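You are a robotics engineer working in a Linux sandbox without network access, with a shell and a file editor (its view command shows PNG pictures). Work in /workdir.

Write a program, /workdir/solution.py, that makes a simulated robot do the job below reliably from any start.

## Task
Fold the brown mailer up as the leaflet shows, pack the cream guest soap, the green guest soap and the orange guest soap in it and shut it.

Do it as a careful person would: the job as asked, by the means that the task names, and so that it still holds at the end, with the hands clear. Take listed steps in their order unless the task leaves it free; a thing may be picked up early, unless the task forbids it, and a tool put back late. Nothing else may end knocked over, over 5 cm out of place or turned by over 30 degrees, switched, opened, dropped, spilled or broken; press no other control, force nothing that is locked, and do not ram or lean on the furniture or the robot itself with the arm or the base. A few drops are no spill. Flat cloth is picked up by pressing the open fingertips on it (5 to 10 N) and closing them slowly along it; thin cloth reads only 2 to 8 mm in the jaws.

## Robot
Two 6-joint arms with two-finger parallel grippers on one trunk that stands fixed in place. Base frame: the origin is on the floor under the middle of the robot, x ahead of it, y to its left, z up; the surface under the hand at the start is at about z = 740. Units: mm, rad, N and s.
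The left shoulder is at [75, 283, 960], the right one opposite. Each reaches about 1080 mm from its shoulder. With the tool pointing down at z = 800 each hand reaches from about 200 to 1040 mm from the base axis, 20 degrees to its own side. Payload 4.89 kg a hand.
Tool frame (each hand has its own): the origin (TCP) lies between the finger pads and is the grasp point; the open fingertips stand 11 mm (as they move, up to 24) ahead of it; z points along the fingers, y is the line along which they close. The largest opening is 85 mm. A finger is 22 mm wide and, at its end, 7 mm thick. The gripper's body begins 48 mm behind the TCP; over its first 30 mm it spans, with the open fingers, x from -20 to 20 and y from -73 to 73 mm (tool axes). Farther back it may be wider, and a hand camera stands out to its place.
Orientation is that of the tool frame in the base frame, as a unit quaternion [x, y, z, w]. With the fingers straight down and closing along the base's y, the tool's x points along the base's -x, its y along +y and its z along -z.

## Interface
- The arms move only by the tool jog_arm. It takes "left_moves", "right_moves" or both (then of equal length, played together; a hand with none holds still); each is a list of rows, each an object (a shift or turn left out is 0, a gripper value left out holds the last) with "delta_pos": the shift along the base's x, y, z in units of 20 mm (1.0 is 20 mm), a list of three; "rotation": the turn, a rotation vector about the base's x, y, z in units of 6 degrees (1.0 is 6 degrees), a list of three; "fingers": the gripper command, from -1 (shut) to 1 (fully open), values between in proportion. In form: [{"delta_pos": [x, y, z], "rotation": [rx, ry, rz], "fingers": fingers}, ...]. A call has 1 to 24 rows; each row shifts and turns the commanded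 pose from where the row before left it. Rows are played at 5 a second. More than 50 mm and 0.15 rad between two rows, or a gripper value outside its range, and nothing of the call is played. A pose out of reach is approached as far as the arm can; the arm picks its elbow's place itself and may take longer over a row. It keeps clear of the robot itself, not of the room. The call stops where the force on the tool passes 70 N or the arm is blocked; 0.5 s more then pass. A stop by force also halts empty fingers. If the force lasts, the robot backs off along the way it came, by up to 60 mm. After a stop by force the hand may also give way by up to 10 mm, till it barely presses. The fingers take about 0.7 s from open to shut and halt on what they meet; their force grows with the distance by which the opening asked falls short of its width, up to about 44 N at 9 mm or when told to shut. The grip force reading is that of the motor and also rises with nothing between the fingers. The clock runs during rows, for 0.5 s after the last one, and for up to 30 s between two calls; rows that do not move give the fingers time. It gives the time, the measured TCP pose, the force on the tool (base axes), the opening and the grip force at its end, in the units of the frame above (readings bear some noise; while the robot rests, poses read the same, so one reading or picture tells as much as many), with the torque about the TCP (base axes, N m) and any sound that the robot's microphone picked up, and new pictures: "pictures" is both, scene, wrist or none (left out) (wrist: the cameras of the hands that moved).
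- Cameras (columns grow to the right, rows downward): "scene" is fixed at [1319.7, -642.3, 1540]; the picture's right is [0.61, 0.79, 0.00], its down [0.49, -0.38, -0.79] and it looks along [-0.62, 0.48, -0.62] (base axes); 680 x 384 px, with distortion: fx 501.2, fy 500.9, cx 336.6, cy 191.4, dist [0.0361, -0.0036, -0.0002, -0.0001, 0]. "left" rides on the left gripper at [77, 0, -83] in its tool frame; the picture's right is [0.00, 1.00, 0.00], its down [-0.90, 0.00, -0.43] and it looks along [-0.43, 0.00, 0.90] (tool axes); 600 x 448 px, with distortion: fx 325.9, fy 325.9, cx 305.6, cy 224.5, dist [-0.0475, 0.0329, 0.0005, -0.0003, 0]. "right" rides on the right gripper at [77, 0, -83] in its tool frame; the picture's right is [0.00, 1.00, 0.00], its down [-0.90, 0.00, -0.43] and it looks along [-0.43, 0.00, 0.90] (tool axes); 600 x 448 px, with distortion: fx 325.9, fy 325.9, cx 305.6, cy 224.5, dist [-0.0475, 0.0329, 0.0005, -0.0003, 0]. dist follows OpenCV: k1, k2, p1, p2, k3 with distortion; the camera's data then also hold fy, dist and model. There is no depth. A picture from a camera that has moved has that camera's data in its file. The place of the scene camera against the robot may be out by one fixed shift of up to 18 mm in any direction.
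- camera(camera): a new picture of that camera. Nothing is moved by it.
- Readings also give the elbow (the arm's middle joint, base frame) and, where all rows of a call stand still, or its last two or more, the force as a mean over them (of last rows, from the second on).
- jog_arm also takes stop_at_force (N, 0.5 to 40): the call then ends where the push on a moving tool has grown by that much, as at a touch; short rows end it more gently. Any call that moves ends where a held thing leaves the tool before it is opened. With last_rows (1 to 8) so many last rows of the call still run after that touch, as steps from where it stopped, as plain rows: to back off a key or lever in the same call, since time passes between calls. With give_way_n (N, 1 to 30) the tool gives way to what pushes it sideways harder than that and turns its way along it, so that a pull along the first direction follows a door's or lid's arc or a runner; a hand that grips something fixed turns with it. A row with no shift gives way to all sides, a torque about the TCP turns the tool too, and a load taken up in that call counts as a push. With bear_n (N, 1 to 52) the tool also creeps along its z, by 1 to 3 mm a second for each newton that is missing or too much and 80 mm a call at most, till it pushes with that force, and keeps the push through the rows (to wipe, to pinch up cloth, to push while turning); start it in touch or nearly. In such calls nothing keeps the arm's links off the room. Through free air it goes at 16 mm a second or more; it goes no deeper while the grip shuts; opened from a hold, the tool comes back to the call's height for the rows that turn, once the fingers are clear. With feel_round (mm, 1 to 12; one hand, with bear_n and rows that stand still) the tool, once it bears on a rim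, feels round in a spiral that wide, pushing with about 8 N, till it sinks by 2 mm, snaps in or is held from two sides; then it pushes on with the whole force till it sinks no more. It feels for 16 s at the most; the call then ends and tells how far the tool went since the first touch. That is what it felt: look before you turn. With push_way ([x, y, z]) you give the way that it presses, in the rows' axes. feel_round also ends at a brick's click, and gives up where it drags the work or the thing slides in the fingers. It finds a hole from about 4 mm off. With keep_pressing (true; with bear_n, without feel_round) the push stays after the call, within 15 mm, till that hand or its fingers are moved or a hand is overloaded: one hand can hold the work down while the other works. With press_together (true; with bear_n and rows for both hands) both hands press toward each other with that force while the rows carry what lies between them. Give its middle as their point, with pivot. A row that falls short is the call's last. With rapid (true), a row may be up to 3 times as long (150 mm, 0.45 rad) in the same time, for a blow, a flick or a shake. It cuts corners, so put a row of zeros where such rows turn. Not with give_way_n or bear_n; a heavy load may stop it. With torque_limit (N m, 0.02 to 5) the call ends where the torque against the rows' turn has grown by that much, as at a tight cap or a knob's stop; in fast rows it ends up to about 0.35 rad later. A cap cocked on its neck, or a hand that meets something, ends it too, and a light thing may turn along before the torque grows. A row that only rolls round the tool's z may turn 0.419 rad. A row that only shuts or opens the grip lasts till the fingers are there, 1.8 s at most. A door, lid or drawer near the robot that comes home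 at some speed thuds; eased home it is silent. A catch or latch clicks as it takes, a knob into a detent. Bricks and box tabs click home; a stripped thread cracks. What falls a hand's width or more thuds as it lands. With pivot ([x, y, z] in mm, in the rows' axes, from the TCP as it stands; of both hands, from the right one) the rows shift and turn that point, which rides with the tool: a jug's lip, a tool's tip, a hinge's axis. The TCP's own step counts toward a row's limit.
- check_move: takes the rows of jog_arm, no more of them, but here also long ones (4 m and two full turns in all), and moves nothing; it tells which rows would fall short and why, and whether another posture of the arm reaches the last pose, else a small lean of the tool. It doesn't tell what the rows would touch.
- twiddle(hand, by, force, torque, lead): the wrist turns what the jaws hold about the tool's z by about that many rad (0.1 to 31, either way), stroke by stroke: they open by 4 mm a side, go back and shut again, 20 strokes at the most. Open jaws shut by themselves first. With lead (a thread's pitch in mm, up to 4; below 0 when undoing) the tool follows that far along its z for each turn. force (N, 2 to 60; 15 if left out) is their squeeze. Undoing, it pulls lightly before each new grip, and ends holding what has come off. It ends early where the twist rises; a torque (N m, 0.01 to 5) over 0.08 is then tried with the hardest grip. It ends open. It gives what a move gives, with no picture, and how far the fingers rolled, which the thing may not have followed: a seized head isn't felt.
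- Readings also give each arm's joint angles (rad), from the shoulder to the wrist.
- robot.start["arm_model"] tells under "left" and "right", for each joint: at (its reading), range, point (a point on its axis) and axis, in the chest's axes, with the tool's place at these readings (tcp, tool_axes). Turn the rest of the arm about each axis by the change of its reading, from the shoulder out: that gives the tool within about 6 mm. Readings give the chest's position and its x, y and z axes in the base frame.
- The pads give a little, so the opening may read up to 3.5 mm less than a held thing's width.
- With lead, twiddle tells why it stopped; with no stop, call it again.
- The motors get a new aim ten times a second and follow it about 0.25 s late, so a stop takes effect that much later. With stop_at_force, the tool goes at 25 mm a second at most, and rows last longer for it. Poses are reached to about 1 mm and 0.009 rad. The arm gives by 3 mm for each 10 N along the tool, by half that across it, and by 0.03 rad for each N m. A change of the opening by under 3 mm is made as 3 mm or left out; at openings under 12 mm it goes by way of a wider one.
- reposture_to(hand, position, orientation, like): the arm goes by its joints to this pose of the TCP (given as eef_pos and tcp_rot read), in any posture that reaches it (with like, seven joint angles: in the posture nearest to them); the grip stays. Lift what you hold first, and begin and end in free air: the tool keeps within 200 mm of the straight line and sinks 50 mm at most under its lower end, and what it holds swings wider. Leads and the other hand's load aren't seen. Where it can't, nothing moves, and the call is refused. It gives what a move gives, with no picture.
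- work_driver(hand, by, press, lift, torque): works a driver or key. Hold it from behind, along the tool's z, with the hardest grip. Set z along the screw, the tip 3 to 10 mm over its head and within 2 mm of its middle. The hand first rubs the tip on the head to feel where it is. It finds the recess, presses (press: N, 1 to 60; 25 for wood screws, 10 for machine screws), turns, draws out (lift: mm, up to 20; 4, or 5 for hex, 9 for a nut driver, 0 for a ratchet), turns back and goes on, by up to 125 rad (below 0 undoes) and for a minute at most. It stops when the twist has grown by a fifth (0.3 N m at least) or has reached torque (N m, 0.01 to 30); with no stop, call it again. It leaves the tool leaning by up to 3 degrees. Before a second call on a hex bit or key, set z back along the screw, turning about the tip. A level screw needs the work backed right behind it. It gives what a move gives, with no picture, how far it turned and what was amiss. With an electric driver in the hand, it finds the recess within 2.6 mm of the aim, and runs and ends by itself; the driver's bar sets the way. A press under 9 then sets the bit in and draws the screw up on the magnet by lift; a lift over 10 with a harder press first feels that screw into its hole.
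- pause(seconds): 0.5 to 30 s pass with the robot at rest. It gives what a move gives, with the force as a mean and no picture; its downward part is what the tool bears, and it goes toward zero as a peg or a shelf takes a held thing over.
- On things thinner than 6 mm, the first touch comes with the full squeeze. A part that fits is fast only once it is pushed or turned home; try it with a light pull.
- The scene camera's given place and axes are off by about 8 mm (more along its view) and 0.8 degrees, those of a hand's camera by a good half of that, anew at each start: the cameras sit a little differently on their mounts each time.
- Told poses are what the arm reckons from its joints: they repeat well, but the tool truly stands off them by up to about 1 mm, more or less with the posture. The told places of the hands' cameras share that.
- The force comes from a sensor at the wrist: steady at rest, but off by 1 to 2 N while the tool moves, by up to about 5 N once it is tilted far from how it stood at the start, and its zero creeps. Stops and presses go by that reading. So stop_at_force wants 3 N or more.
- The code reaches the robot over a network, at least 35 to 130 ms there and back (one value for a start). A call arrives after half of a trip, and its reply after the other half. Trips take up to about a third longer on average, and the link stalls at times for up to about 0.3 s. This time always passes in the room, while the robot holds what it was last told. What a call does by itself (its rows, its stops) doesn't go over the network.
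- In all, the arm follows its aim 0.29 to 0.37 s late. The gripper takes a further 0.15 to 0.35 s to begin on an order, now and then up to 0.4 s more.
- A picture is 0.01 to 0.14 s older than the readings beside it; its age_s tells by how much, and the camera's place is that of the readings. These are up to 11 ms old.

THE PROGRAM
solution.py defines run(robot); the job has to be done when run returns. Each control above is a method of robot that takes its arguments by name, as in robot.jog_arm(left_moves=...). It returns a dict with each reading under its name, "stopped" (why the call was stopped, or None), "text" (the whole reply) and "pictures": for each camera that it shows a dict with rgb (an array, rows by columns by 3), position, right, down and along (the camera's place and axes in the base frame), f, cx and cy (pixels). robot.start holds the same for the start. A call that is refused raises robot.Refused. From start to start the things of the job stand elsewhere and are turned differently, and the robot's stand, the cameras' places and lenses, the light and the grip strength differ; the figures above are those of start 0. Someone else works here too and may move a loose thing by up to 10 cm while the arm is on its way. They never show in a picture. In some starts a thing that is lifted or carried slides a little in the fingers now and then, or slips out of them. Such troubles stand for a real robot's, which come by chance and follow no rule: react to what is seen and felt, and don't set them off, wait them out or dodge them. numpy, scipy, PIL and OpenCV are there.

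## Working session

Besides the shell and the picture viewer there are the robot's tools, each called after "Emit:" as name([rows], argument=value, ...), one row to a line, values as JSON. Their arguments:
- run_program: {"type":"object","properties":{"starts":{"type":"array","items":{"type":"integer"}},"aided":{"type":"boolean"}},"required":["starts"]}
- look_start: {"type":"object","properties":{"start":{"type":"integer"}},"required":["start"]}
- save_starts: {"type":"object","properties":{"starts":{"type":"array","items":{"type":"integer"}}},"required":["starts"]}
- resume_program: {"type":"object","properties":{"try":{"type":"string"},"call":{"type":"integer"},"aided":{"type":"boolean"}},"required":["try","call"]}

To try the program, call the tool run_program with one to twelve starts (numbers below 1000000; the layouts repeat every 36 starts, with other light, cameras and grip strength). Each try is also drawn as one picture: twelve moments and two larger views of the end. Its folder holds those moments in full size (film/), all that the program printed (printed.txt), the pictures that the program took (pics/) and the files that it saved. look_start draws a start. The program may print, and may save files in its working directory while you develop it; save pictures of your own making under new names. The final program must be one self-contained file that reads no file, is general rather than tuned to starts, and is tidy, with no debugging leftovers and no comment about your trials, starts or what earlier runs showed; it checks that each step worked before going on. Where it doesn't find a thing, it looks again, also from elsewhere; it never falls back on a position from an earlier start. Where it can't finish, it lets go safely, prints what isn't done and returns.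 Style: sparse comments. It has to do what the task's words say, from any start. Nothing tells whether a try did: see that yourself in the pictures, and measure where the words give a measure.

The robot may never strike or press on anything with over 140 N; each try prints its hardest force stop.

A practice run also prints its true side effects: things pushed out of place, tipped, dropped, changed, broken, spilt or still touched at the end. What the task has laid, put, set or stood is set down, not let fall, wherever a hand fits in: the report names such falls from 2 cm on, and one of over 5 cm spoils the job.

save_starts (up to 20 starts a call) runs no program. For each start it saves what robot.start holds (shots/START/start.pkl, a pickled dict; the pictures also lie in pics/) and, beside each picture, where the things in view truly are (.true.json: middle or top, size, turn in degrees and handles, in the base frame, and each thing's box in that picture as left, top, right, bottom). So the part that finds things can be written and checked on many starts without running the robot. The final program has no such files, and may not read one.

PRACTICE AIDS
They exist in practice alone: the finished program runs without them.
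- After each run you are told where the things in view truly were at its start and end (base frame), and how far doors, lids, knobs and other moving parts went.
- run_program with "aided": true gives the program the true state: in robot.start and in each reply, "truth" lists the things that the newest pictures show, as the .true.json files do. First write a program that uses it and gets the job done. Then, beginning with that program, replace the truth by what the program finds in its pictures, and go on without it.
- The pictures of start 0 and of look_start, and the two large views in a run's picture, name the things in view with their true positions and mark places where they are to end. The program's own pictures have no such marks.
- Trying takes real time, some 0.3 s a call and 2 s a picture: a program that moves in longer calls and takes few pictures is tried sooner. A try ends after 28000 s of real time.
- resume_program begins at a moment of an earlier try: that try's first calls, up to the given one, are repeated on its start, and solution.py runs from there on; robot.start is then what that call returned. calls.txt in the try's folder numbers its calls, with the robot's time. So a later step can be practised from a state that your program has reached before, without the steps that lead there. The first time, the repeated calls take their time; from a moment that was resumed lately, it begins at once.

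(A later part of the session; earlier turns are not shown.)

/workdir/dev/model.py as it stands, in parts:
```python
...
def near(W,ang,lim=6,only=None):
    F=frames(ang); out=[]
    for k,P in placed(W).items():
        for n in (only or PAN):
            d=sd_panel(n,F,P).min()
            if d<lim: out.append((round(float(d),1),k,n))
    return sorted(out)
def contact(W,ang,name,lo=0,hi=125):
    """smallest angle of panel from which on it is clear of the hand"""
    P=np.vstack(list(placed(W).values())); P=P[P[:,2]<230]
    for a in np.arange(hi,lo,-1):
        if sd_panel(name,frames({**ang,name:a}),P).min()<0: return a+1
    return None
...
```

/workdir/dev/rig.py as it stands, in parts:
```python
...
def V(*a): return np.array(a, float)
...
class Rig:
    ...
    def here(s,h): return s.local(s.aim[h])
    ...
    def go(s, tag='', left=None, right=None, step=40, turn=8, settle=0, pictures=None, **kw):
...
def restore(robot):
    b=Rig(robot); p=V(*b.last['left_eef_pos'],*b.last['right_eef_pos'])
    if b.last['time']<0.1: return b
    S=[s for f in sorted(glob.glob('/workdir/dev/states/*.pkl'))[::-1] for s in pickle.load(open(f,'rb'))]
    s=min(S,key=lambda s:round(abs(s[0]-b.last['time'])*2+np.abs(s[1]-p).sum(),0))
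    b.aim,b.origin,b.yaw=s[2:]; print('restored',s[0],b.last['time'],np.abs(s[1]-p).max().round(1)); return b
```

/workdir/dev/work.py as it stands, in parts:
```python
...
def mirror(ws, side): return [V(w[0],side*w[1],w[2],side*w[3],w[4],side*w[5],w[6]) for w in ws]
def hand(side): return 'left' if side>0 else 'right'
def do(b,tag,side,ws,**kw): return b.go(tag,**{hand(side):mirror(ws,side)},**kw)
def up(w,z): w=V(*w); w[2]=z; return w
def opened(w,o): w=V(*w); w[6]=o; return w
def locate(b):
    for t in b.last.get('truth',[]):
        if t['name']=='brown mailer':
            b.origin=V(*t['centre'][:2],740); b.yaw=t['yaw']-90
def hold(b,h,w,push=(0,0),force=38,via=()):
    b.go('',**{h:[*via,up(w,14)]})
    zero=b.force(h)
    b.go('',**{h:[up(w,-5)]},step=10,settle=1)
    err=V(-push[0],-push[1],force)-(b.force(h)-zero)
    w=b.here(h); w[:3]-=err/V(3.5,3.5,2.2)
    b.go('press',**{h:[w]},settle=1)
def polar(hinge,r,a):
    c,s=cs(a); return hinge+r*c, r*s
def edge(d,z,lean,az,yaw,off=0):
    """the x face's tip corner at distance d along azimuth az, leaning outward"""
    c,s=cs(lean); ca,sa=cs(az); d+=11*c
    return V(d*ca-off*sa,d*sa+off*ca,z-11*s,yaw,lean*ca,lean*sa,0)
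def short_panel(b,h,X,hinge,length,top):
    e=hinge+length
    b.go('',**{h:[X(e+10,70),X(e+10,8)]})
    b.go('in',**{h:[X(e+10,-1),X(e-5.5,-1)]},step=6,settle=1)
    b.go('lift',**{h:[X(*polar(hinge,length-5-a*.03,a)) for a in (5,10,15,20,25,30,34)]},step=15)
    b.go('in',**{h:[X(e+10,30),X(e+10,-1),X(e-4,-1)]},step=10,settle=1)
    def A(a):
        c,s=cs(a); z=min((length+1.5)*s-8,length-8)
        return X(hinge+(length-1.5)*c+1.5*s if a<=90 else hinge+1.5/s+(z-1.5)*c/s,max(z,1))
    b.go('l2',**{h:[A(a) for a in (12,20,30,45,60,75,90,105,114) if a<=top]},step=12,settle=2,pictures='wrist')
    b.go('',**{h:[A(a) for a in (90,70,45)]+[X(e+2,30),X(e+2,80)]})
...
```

Emit:
resume_program(try="020_start33", call=36, aided=true)

```text
start 33: the program ran to its end; ended at 110 s after 15 calls; force stops 0; side effects: parcel right side is still touched; picture: runs/024_start33/film.png
truly, at the start (base frame, mm): brown mailer middle [892.0, -267.0, 741.0], turned 89.0 degrees; cream guest soap middle [958.0, 118.0, 755.0], turned 77.0 degrees; brown mailer inside top [888.0, -267.0, 743.0], turned 89.0 degrees; green guest soap middle [886.0, 137.0, 755.0], turned 72.0 degrees; orange guest soap middle [815.0, 156.0, 755.0], turned 76.0 degrees; brown mailer tuck flap middle [650.0, -264.0, 741.0], turned to -0.0 degrees (shut 90.0, open 0.0); brown mailer lid middle [728.0, -265.0, 741.0], turned to -0.0 degrees (shut 90.0, open 0.0); brown mailer left lid wing middle [725.0, -372.0, 741.0], turned to 0.0 degrees (shut 90.0, open 0.0); guest soap tray middle [886.0, 137.0, 746.0], turned 75.0 degrees; brown mailer right lid wing middle [728.0, -159.0, 741.0], turned to 0.0 degrees (shut 90.0, open 0.0); brown mailer back wall middle [809.0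, -266.0, 741.0], turned to -0.0 degrees (shut 90.0, open 0.0); brown mailer left back ear middle [809.0, -386.0, 741.0], turned to 0.0 degrees (shut 90.0, open 0.0); brown mailer right back ear middle [812.0, -147.0, 741.0], turned to 0.0 degrees (shut 90.0, open 0.0)
truly, at the end (base frame, mm): brown mailer middle [569.0, -63.0, 742.0], turned 90.0 degrees; cream guest soap middle [958.0, 118.0, 755.0], turned 77.0 degrees; brown mailer inside top [565.0, -63.0, 743.0], turned 90.0 degrees; green guest soap middle [886.0, 137.0, 755.0], turned 72.0 degrees; orange guest soap middle [815.0, 156.0, 755.0], turned 76.0 degrees; brown mailer right outer wall middle [570.0, 62.0, 741.0], turned to -0.2 degrees (shut 90.0, open 0.0); brown mailer right wall top middle [570.0, 91.0, 741.0], turned to 1.5 degrees (shut 90.0, open 0.0); brown mailer right inner wall middle [570.0, 121.0, 742.0], turned to 0.0 degrees (shut 90.0, open 0.0); brown mailer right back ear middle [497.0, 57.0, 760.0], turned to 0.3 degrees (shut 90.0, open 0.0); brown mailer right front ear middle [640.0, 48.0, 769.0], turned to -45.0 degrees (shut 90.0, open 0.0); brown mailer front wall middle [622.0, -64.0, 768.0], turned to 97.7 degrees (shut 90.0, open 0.0); brown mailer right lid wing middle [442.0, 44.0, 824.0], turned to 0.8 degrees (shut 90.0, open 0.0); brown mailer left front ear middle [638.0, -176.0, 769.0], turned to -45.0 degrees (shut 90.0, open 0.0); brown mailer back wall middle [495.0, -63.0, 761.0], turned to 48.6 degrees (shut 90.0, open 0.0); brown mailer lid middle [441.0, -62.0, 823.0], turned to 0.7 degrees (shut 90.0, open 0.0); brown mailer left outer wall middle [568.0, -188.0, 742.0], turned to 0.0 degrees (shut 90.0, open 0.0)
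truly, parts that move: brown mailer tuck flap turns from 90 (shut) to 0 (open) degrees: -0 at the start, -0 to -0 on the way, -0 at the end; brown mailer lid turns from 90 (shut) to 0 (open) degrees: -0 at the start, -0 to 0.7 on the way, 0.7 at the end; brown mailer left lid wing turns from 90 (shut) to 0 (open) degrees: 0 at the start, 0 to 0 on the way, 0 at the end; brown mailer right lid wing turns from 90 (shut) to 0 (open) degrees: 0 at the start, 0 to 0.8 on the way, 0.8 at the end; brown mailer back wall turns from 90 (shut) to 0 (open) degrees: -0 at the start, -0 to 48.7 on the way, 48.6 at the end; brown mailer left back ear turns from 90 (shut) to 0 (open) degrees: 0 at the start, 0 to 0.3 on the way, 0.3 at the end; brown mailer right back ear turns from 90 (shut) to 0 (open) degrees: 0 at the start, 0 to 0.3 on the way, 0.3 at the end; brown mailer front wall turns from 90 (shut) to 0 (open) degrees: 111.9 at the start, 56.3 to 163.3 on the way, 97.7 at the end
restored 80.3 80.3 0.3
press t=86 L(-10.1,125.3,5.1) F(-6,2,42) w0.0 R(120.5,-22.1,109.4) F(0,0,-0) w0.0  
f t=90 L(-10.0,125.2,5.1) F(-6,1,42) w0.0 R(36.6,-21.4,33.0) F(6,-0,2) w0.0  
      L.wall top=2 front=136 L.frontE=-2 R.frontE=-1 back=49 L.wing=1 @570,-63,741,0
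f t=91 L(-10.0,125.2,5.1) F(-6,1,42) w0.0 R(34.0,-21.4,30.3) F(10,-3,9) w0.0  
      L.wall top=2 front=140 L.frontE=-6 R.frontE=-6 back=49 L.wing=1 @569,-63,741,0
f t=92 L(-10.0,125.2,5.1) F(-6,2,42) w0.0 R(32.6,-21.6,28.3) F(10,-2,13) w0.0  
      L.wall top=2 front=144 L.frontE=-12 R.frontE=-12 back=49 L.wing=1 @569,-63,741,0
f t=93 L(-10.1,125.2,5.1) F(-6,2,42) w0.0 R(31.3,-21.7,26.6) F(11,-2,18) w0.0  
      L.wall top=2 front=146 L.frontE=-20 R.frontE=-20 back=49 L.wing=1 @569,-63,741,0
f t=94 L(-10.1,125.2,5.1) F(-6,1,42) w0.0 R(30.0,-20.8,24.7) F(13,-1,23) w0.0  
      L.wall top=2 front=149 L.frontE=-26 R.frontE=-26 back=49 L.wing=1 @569,-63,741,0
f t=95 L(-10.1,125.2,5.1) F(-6,1,41) w0.0 R(29.0,-20.7,23.0) F(14,-1,28) w0.0  
      L.wall top=2 front=152 L.frontE=-34 R.frontE=-34 back=49 L.wing=1 @569,-63,741,0
f t=96 L(-10.1,125.2,5.1) F(-6,1,41) w0.0 R(27.6,-19.8,20.5) F(15,0,29) w0.0  
      L.wall top=2 front=155 L.frontE=-46 R.frontE=-46 back=49 L.wing=1 @569,-63,741,0
f t=97 L(-10.1,125.2,5.1) F(-6,1,42) w0.0 R(25.6,-19.6,16.1) F(16,1,27) w0.0  
      L.wall top=2 front=162 L.frontE=-70 R.frontE=-70 back=49 L.wing=1 @569,-63,741,0
      L.wall top=2 L.frontE=-45 front=98 L.wing=1 R.frontE=-45 back=49 lid=1 @569,-63,742,0
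```

```bash
cd /workdir
cd dev && python3 - <<'EOF'
from model import *
ang=dict(front=90,back=90,lid=1,flap=32)
def cs(a): return np.cos(np.radians(a)),np.sin(np.radians(a))
for sx,name,yaw,P in ((1,'feL',0,[(78,134,0,10),(60,136,0,10),(40,135,0,10),(22,124,0,10),(14,106,0,10),(13,86,0,5),(18,70,0,0),(27,60,0,0),(31,58,0,0)]),
   (-1,'beL',0,[(80,132,0,32),(60,134,0,32),(40,132,5,30),(24,120,12,25),(18,102,15,20),(19,82,18,12),(25,66,18,8),(34,58,18,5)]),
   (-1,'beL',-90,[(80,132,0,30),(60,134,0,30),(40,132,5,28),(24,120,12,25),(18,102,15,20),(19,82,18,12),(25,66,18,8),(34,58,18,5)])):
    for x,y,lx,ly in P:
        W=(sx*x,y,22,yaw,lx,ly,0)
        a=contact(W,ang,name,-20,178)
        print(name,W,a,[n for n in near(W,{**ang,name:a or 0,'beL' if sx>0 else 'feL':80},6) if n[2]!=name][:3])
EOF
```

```text
feL (78, 134, 22, 0, 0, 10, 0) -10 []
feL (60, 136, 22, 0, 0, 10, 0) 17 []
feL (40, 135, 22, 0, 0, 10, 0) 45 [(-0.0, 'cam', 'wingL')]
feL (22, 124, 22, 0, 0, 10, 0) 69 [(-0.6, 'cam', 'wingL')]
feL (14, 106, 22, 0, 0, 10, 0) 91 [(-0.9, 'cam', 'wingL')]
feL (13, 86, 22, 0, 0, 5, 0) 124 [(-1.2, 'cam', 'wingL'), (-1.1, 'cam', 'lid'), (0.6, 'cam', 'flap')]
feL (18, 70, 22, 0, 0, 0, 0) 146 [(-0.7, 'cam', 'lid'), (-0.7, 'cam', 'wingL'), (2.9, 'cam', 'flap')]
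feL (27, 60, 22, 0, 0, 0, 0) 161 [(-1.2, 'cam', 'lid'), (5.0, 'cam', 'wingL')]
feL (31, 58, 22, 0, 0, 0, 0) 166 [(-1.1, 'cam', 'lid')]
beL (-80, 132, 22, 0, 0, 32, 0) -12 []
beL (-60, 134, 22, 0, 0, 32, 0) 15 [(0.2, 'coup-', 'wingL')]
beL (-40, 132, 22, 0, 5, 30, 0) 44 []
beL (-24, 120, 22, 0, 12, 25, 0) 70 []
beL (-18, 102, 22, 0, 15, 20, 0) 92 [(1.3, 'cam', 'wingL')]
beL (-19, 82, 22, 0, 18, 12, 0) 128 [(-0.7, 'cam', 'lid'), (-0.6, 'cam', 'wingL')]
beL (-25, 66, 22, 0, 18, 8, 0) 151 [(-1.3, 'cam', 'flap'), (-0.8, 'cam', 'lid'), (-0.2, 'cam', 'wingL')]
beL (-34, 58, 22, 0, 18, 5, 0) 166 [(-0.6, 'cam', 'lid'), (0.2, 'cam', 'flap'), (0.6, 'cam', 'wingL')]
beL (-80, 132, 22, -90, 0, 30, 0) -11 []
beL (-60, 134, 22, -90, 0, 30, 0) 16 []
beL (-40, 132, 22, -90, 5, 28, 0) 44 []
beL (-24, 120, 22, -90, 12, 25, 0) 71 []
beL (-18, 102, 22, -90, 15, 20, 0) 98 [(-0.7, 'coup-', 'wingL')]
beL (-19, 82, 22, -90, 18, 12, 0) 129 [(1.1, 'coup-', 'wingL'), (2.5, 'coup-', 'lid')]
beL (-25, 66, 22, -90, 18, 8, 0) 150 [(-1.1, 'coup-', 'lid'), (-1.1, 'coup-', 'wingL')]
beL (-34, 58, 22, -90, 18, 5, 0) 163 [(-1.2, 'coup-', 'lid')]
```

```bash
cd /workdir && python3 - <<'EOF'
import pickle
s=pickle.load(open('shots/33/start.pkl','rb'))
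for h in ('left','right'):
    m=s['arm_model'][h]
    print(h,[(round(j['at'],2),j['range']) for j in m['joints']] if 'joints' in m else m)
EOF
cd dev && python3 - <<'EOF'
from model import *
ang=dict(front=90,back=90,lid=1,flap=32)
for sx,name,yaw,P in ((1,'feL',-150,[(80,134,0,10),(60,136,0,10),(40,135,0,10),(22,124,0,10),(13,106,0,10),(12,86,5,5),(16,70,5,0),(23,61,5,0)]),
   (-1,'beL',-150,[(82,134,0,34),(60,138,0,34),(40,135,5,30),(24,122,12,25),(17,102,15,20),(17,82,18,12),(23,68,20,8),(28,62,20,5)])):
    for x,y,lx,ly in P:
        W=(sx*x,y,22,yaw,lx,ly,0)
        a=contact(W,ang,name,-20,178)
        print(name,W,a,[n for n in near(W,{**ang,name:a or 0,'beL' if sx>0 else 'feL':80},8) if n[2]!=name][:3])
EOF
```

```text
left {'at': [-0.04171, 0.34767, 0.0, 1.44094, 1.78704, 1.5701, -0.04171], 'range': [[-2.96706, 2.96706], [-1.65806, 1.95477], [0.0, 0.0], [0.03491, 2.86234], [-1.15192, 4.76475], [-2.96706, 2.96706], [-3.05433, 3.05433]], 'point': [[60.0, 420.0, 0.0], [65.8, 282.1, 0.0], [65.8, 282.1, 0.0], [205.0, 419.0, 399.6], [587.4, 435.0, 314.8], [592.7, 308.1, 314.8], [692.4, 312.2, 214.7]], 'axis': [[0.0, 0.0, -1.0], [-0.0417, 0.9991, 0.0], [0.0, 0.0, 0.0], [-0.0417, 0.9991, 0.0], [0.0417, -0.9991, 0.0], [0.9991, 0.0417, -0.0016], [0.0016, 0.0008, 1.0]], 'slides': [False, False, False, False, False, False, False], 'tcp': [692.2, 312.1, 72.6], 'tool_axes': [[-1.0, 0.0, 0.0016], [0.0, 1.0, -0.0008], [-0.0016, -0.0008, -1.0]]}
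right {'at': [-0.00279, 0.02915, 0.0, 1.72439, 1.75388, 1.57062, -0.00262], 'range': [[-2.96706, 2.96706], [-1.65806, 1.95477], [0.0, 0.0], [0.03491, 2.86234], [-1.15192, 4.76475], [-2.96706, 2.96706], [-3.05433, 3.05433]], 'point': [[60.0, -420.0, 0.0], [60.4, -282.0, 0.0], [60.4, -282.0, 0.0], [72.4, -413.0, 424.8], [457.8, -414.1, 353.6], [458.2, -287.1, 353.6], [558.2, -287.4, 253.6]], 'axis': [[0.0, 0.0, 1.0], [0.0028, 1.0, 0.0], [0.0, 0.0, 0.0], [0.0028, 1.0, 0.0], [-0.0028, -1.0, 0.0], [-1.0, 0.0028, -0.0004], [0.0004, 0.0001, -1.0]], 'slides': [False, False, False, False, False, False, False], 'tcp': [558.3, -287.4, 111.6], 'tool_axes': [[-1.0, 0.0001, -0.0004], [0.0001, 1.0, 0.0001], [0.0004, 0.0001, -1.0]]}
feL (80, 134, 22, -150, 0, 10, 0) -7 []
feL (60, 136, 22, -150, 0, 10, 0) 16 []
feL (40, 135, 22, -150, 0, 10, 0) 41 []
feL (22, 124, 22, -150, 0, 10, 0) 70 []
feL (13, 106, 22, -150, 0, 10, 0) 95 [(6.1, 'pad-', 'beL'), (6.5, 'back-', 'beL')]
feL (12, 86, 22, -150, 5, 5, 0) 119 []
feL (16, 70, 22, -150, 5, 0, 0) 146 []
feL (23, 61, 22, -150, 5, 0, 0) 161 []
beL (-82, 134, 22, -150, 0, 34, 0) -10 [(2.9, 'coup+', 'wingL')]
beL (-60, 138, 22, -150, 0, 34, 0) 17 []
beL (-40, 135, 22, -150, 5, 30, 0) 39 []
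beL (-24, 122, 22, -150, 12, 25, 0) 64 []
beL (-17, 102, 22, -150, 15, 20, 0) 98 [(2.4, 'back+', 'feL'), (5.4, 'pad+', 'feL')]
beL (-17, 82, 22, -150, 18, 12, 0) 127 []
beL (-23, 68, 22, -150, 20, 8, 0) 146 []
beL (-28, 62, 22, -150, 20, 5, 0) 156 []
```

```bash
cd /workdir && python3 - <<'EOF'
s=open('/workdir/dev/work.py').read()
s=s[:s.index('def short_panel')]+'''def short_panel(b,h,X,hinge,length):
    e=hinge+length
    b.go('',**{h:[X(e+10,70),X(e+10,8)]})
    b.go('in',**{h:[X(e+10,-2),X(e-5.5,-2)]},step=6,settle=1)
    b.go('lift',**{h:[X(*polar(hinge,length-5-a*.03,a)) for a in (5,10,15,20,25,30,34)]},step=15)
    b.go('in',**{h:[X(e+10,30),X(e+10,-1),X(e-4,-1)]},step=10,settle=1)
    def A(a):
        c,s=cs(a); return X(hinge+(length-1.5)*c+1.5*s,max(min((length+1.5)*s-8,length-8),1))
    b.go('l2',**{h:[A(a) for a in (12,20,30,45,60,75,90)]},step=12,pictures='wrist')
    b.go('',**{h:[A(a) for a in (70,45)]+[X(e+2,30)]})
def flap(b):
    X=lambda d,z:edge(d,z,0,180,0,-10)
    b.go('',left=[(-150,45,150,-45,0,30,0)],right=[(-285,10,150,0,0,0,0)])
    hold(b,'left',(-150,45,0,-45,0,30,0),(-9,0),45)
    short_panel(b,'right',X,218.5,46.5)
    b.go('',right=[X(267,80)])
def by_flap(a,f,r=164,y=-20):
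    d,z=polar(56.5,r,a); c,s=cs(a+f)
    return V(-d-18.5*c,y,1.5+z+18.5*s,-90,a+f-90,0,0)
def drag(b,x,y):
    g=by_flap(0,90,162)
    b.go('',right=[up(g,80)+V(-12,0,0,0,0,0,60),g+V(-12,0,0,0,0,0,60)])
    b.go('pinch',right=[g+V(-6,0,0,0,0,0,40),g+V(0,0,0,0,0,0,20),g],settle=4,pictures='wrist')
    b.go('',left=[up(b.here('left'),150)])
    y0=b.origin[1]
    b.origin=V(x,y0+20,740); b.go('drag',right=[g],step=25)
    b.origin=V(x,y,740); b.yaw=0; b.go('drag',right=[g],step=25,pictures='both')
def back_wall(b):
    H=(-20,45,0,-90,20,28,0)
    hold(b,'left',H,(4,0),45,via=[up(H,150)])
    b.go('arc',right=[by_flap(*w) for w in [(0,70),(10,55),(20,40),(30,35),(45,30),(60,25),(75,20),(90,15),(100,15)]],step=25,pictures='wrist')
    b.go('',right=[by_flap(a,f,162) for a,f in [(85,25),(70,30),(52,30)]])
    w=opened(b.here('right'),40)
    b.go('',right=[w],settle=3)
    b.go('off',right=[up(w,220)],pictures='both')
    locate(b)
def on_wall(a,sx,y,lean=0,r=44):
    c,s=cs(a); return edge(56.5+r*c+1.5*s,1.5+r*s-1.5*c,lean,90-90*sx,0,y*sx)
def overfold(b,h,sx,y,lean0):
    W=lambda a,lean=0:on_wall(a,sx,y,lean)
    b.go('over',**{h:[W(a,max(0,lean0*(120-a)/60)) for a in (60,75,90,105,120,130,140,150)]},step=10,pictures='wrist')
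    b.go('over',**{h:[W(150)+V(-7*sx,0,-14,0,0,0,0)]},step=6,settle=3,pictures='wrist')
    b.go('',**{h:[W(a) for a in (150,135,120,105)]+[W(85,lean0),W(75,lean0)]})
def front_wall(b):
    X=lambda d,z:edge(d,z,0,0,0,15)
    b.go('',right=[X(135,220)])
    short_panel(b,'right',X,56.5,51.5)
    b.go('',right=[edge(110,30,0,0,0,-25)])
    overfold(b,'right',1,-25,0)
    b.go('off',right=[edge(80,150,0,0,0,-25)],pictures='both')
    locate(b)
def back_over(b):
    H=(20,175,0,-90,0,25,0)
    b.go('',left=[up(b.here('left'),90),up(H,90)],right=[(80,-25,230,0,0,0,0),(-240,40,230,0,-20,0,0),(-240,40,60,0,-30,0,0)])
    hold(b,'left',H,(-3,0),45)
    b.go('in',right=[on_wall(40,-1,40,30,80)],step=20,pictures='wrist')
    overfold(b,'right',-1,40,30)
    b.go('off',right=[(-130,40,60,0,-20,0,0),(-150,0,250,0,0,0,0)],pictures='both')
    locate(b)
FRONT_EAR=[(82,134,0,10),(60,136,0,10),(40,135,0,10),(22,124,0,10),(14,106,0,10),(12,86,5,5),(16,70,5,0),(21,63,5,0)]
BACK_EAR=[(-85,138,0,34),(-60,138,0,34),(-40,135,5,30),(-24,122,12,25),(-17,102,15,20),(-17,82,18,12),(-23,68,20,8),(-28,62,20,5)]
def ears(b,side):
    for P in (BACK_EAR,FRONT_EAR):
        ws=[V(x,y,22,-150,lx,ly,0) for x,y,lx,ly in P]
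        do(b,'',side,[ws[0]+V(0,50,80,0,0,0,0),ws[0]])
        do(b,'ear',side,ws[1:4],step=15,pictures='wrist')
        do(b,'ear',side,ws[4:],step=15,pictures='wrist')
        do(b,'ear',side,[ws[-2],ws[-3],ws[-4]+V(0,6,0,0,0,0,0),ws[-5]+V(0,12,0,0,0,0,0),ws[-5]+V(0,60,80,0,0,0,0)],pictures='wrist')
def hold_inside(b,side):
    H=mirror([V(0,25,0,-90,12,18,0)],side)[0]
    hold(b,hand(side),H,(0,0),38,via=[up(b.here(hand(side)),110),up(H,110)])
'''
open('/workdir/dev/work.py','w').write(s)
EOF
cat > solution.py <<'EOF'
import sys; sys.path.insert(0,'/workdir/dev')
from work import *
def run(robot):
    b=restore(robot); locate(b)
    flap(b); drag(b,570,-60); back_wall(b); front_wall(b); back_over(b)
    b.go('',right=[(-150,-200,250,150,0,-30,0)])
    hold_inside(b,1); ears(b,-1)
EOF
```

```text
(no output)
```

Emit:
run_program(starts=[33], aided=true)

```text
start 33: the program ran to its end; ended at 130 s after 56 calls; force stops 1, the hardest at 70 N; side effects: parcel is still touched; picture: runs/025_start33/film.png
truly, at the start (base frame, mm): brown mailer middle [892.0, -267.0, 741.0], turned 89.0 degrees; cream guest soap middle [958.0, 118.0, 755.0], turned 77.0 degrees; brown mailer inside top [888.0, -267.0, 743.0], turned 89.0 degrees; green guest soap middle [886.0, 137.0, 755.0], turned 72.0 degrees; orange guest soap middle [815.0, 156.0, 755.0], turned 76.0 degrees; brown mailer tuck flap middle [650.0, -264.0, 741.0], turned to -0.0 degrees (shut 90.0, open 0.0); brown mailer lid middle [728.0, -265.0, 741.0], turned to -0.0 degrees (shut 90.0, open 0.0); brown mailer left lid wing middle [725.0, -372.0, 741.0], turned to 0.0 degrees (shut 90.0, open 0.0); guest soap tray middle [886.0, 137.0, 746.0], turned 75.0 degrees; brown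 mailer right lid wing middle [728.0, -159.0, 741.0], turned to 0.0 degrees (shut 90.0, open 0.0); brown mailer back wall middle [809.0, -266.0, 741.0], turned to -0.0 degrees (shut 90.0, open 0.0); brown mailer left back ear middle [809.0, -386.0, 741.0], turned to 0.0 degrees (shut 90.0, open 0.0); brown mailer right back ear middle [812.0, -147.0, 741.0], turned to 0.0 degrees (shut 90.0, open 0.0)
truly, at the end (base frame, mm): brown mailer middle [597.0, -64.0, 741.0], turned 85.0 degrees; cream guest soap middle [958.0, 118.0, 755.0], turned 77.0 degrees; brown mailer inside top [593.0, -64.0, 743.0], turned 85.0 degrees; green guest soap middle [886.0, 137.0, 755.0], turned 72.0 degrees; orange guest soap middle [815.0, 156.0, 755.0], turned 76.0 degrees; brown mailer front wall middle [674.0, -71.0, 758.0], turned to 38.0 degrees (shut 90.0, open 0.0); brown mailer back wall middle [516.0, -57.0, 751.0], turned to 21.1 degrees (shut 90.0, open 0.0); brown mailer right outer wall middle [608.0, 60.0, 742.0], turned to 0.1 degrees (shut 90.0, open 0.0); brown mailer right front ear middle [684.0, 48.0, 757.0], turned to -0.3 degrees (shut 90.0, open 0.0); brown mailer right back ear middle [528.0, 62.0, 751.0], turned to 1.1 degrees (shut 90.0, open 0.0); brown mailer left inner wall middle [581.0, -248.0, 744.0], turned to 1.3 degrees (shut 90.0, open 0.0); brown mailer right wall top middle [611.0, 90.0, 742.0], turned to -0.6 degrees (shut 90.0, open 0.0); brown mailer left wall top middle [584.0, -219.0, 742.0], turned to 1.3 degrees (shut 90.0, open 0.0); brown mailer left front ear middle [663.0, -190.0, 757.0], turned to -1.5 degrees (shut 90.0, open 0.0); brown mailer left outer wall middle [586.0, -189.0, 742.0], turned to 0.9 degrees (shut 90.0, open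 0.0); brown mailer lid middle [465.0, -53.0, 809.0], turned to 39.9 degrees (shut 90.0, open 0.0)
truly, parts that move: brown mailer tuck flap turns from 90 (shut) to 0 (open) degrees: -0 at the start, -40.1 to 90.6 on the way, -2.2 at the end; brown mailer lid turns from 90 (shut) to 0 (open) degrees: -0 at the start, -1.1 to 112.3 on the way, 39.9 at the end; brown mailer left lid wing turns from 90 (shut) to 0 (open) degrees: 0 at the start, 0 to 0.2 on the way, 0.2 at the end; brown mailer right lid wing turns from 90 (shut) to 0 (open) degrees: 0 at the start, -1.7 to 1.4 on the way, 1.4 at the end; brown mailer back wall turns from 90 (shut) to 0 (open) degrees: -0 at the start, -0.3 to 88 on the way, 21.1 at the end; brown mailer left back ear turns from 90 (shut) to 0 (open) degrees: 0 at the start, 0 to 0.3 on the way, 0.3 at the end; brown mailer right back ear turns from 90 (shut) to 0 (open) degrees: 0 at the start, 0 to 4.2 on the way, 1.1 at the end; brown mailer right outer wall turns from 90 (shut) to 0 (open) degrees: -0 at the start, -16.8 to 5.7 on the way, 0.1 at the end
d=1 @571,-65,741,-1
over t=72 L(-23.3,52.3,7.7) F(-6,1,6) w0.0 R(44.6,-29.2,40.0) F(2,-2,-1) w0.0 stopped in row 15 (left hand): the force on the tool passed its limit at 70 N (t 
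      front=90 L.outer=1 L.frontE=-1 back=37 L.wing=-1 @552,-63,742,-14
over t=74 L(-23.0,52.0,7.5) F(-3,2,5) w0.0 R(23.2,-24.8,13.6) F(3,-3,4) w0.0  
      front=90 L.frontE=-1 back=36 L.wing=-1 @532,-59,741,-22
off t=79 L(-22.5,52.3,7.9) F(-1,3,4) w0.0 R(89.6,-24.6,151.5) F(0,0,-1) w0.0  
      L.frontE=-1 front=51 back=35 L.wing=-1 @533,-58,741,-21
press t=86 L(20.2,174.4,6.0) F(-4,-1,43) w0.0 R(-241.7,39.9,62.4) F(-0,1,-1) w0.0  
in t=88 L(22.1,175.7,6.0) F(-1,0,42) w0.0 R(-130.6,39.4,49.4) F(-6,-2,4) w0.0  
      L.inner=1 L.wall top=-1 lid=2 L.wing=-1 L.frontE=-1 flap=21 back=50 @539,-59,742,-20
over t=92 L(25.2,182.3,5.9) F(9,17,36) w0.0 R(-39.6,31.0,26.9) F(-20,-24,11) w0.0  
      L.inner=1 L.wall top=-1 L.wing=-1 lid=111 L.outer=1 L.backE=2 flap=-40 @621,-65,743,2
over t=94 L(24.8,181.7,5.9) F(8,16,35) w0.0 R(-35.5,31.9,26.1) F(-30,-30,42) w0.0  
      L.inner=1 L.wall top=-1 L.wing=-1 lid=112 L.backE=3 flap=-40 @625,-64,742,3
off t=100 L(22.6,177.8,5.9) F(-1,6,41) w0.0 R(-151.6,0.4,251.2) F(0,-0,-0) w0.0  
      L.inner=14 L.wall top=-1 L.outer=-17 L.backE=1 flap=-2 L.wing=1 front=47 back=21 lid=40 @597,-64,749,-5
press t=111 L(0.4,24.3,4.9) F(-6,2,37) w0.0 R(-149.7,-198.6,251.3) F(0,-0,0) w0.0  
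ear t=116 L(0.6,24.3,4.9) F(-6,2,37) w0.0 R(-24.2,-121.3,23.0) F(-0,-0,1) w0.0  
      R.outer=1 R.wall top=1 R.inner=1 front=47 back=21 L.backE=1 @597,-64,741,-5
ear t=118 L(0.6,24.3,4.9) F(-6,1,37) w0.0 R(-28.2,-62.0,22.7) F(1,-1,0) w0.0  
      front=47 R.outer=1 back=21 R.wall top=1 L.backE=1 L.wall top=-1 R.inner=1 @597,-64,741,-5
ear t=121 L(0.6,24.3,4.9) F(-6,2,37) w0.0 R(-24.5,-181.3,102.6) F(0,-0,0) w0.0  
      front=47 back=21 R.inner=1 L.backE=1 L.wall top=-1 R.wall top=1 R.outer=1 lid=40 @597,-64,741,-5
ear t=125 L(0.7,24.3,4.9) F(-6,1,37) w0.0 R(22.2,-123.1,22.8) F(0,-0,0) w0.0  
      R.outer=1 R.wall top=1 R.frontE=-2 R.inner=1 front=38 back=21 L.backE=1 L.wall top=-1 @597,-64,741,-5
ear t=127 L(0.7,24.3,4.9) F(-6,1,37) w0.0 R(21.0,-62.1,23.0) F(0,-0,-1) w0.0  
      front=38 R.outer=1 R.frontE=-2 back=21 R.wall top=1 L.backE=1 L.wall top=-1 R.inner=1 @597,-64,741,-5
ear t=130 L(0.8,24.3,4.9) F(-5,1,37) w0.0 R(22.0,-181.9,103.4) F(-0,-0,-0) w0.0  
      front=38 back=21 L.backE=1 R.inner=1 L.wall top=-1 R.wall top=1 R.frontE=-2 R.outer=1 lid=40 @597,-64,741,-5
```

```bash
cd /workdir; ls; ls runs dev v | head -120
```

```text
dev
pics
runs
shots
solution.py
start0
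v
dev:
__pycache__
kin.py
layouts.pkl
lib.py
model.py
rig.py
states
vis.py
work.py

runs:
003_start0
004_start1
005_start1
006_start1
007_start1
008_start1
009_start1
010_start1
011_start1
012_start1
013_start1
014_start1
015_start1
016_start1
017_start1
018_start1
019_start33
020_start33
021_start33
022_start33
023_start33
024_start33
025_start33

v:
l.png
left.png
m.png
model.png
right.png
scene.png
```

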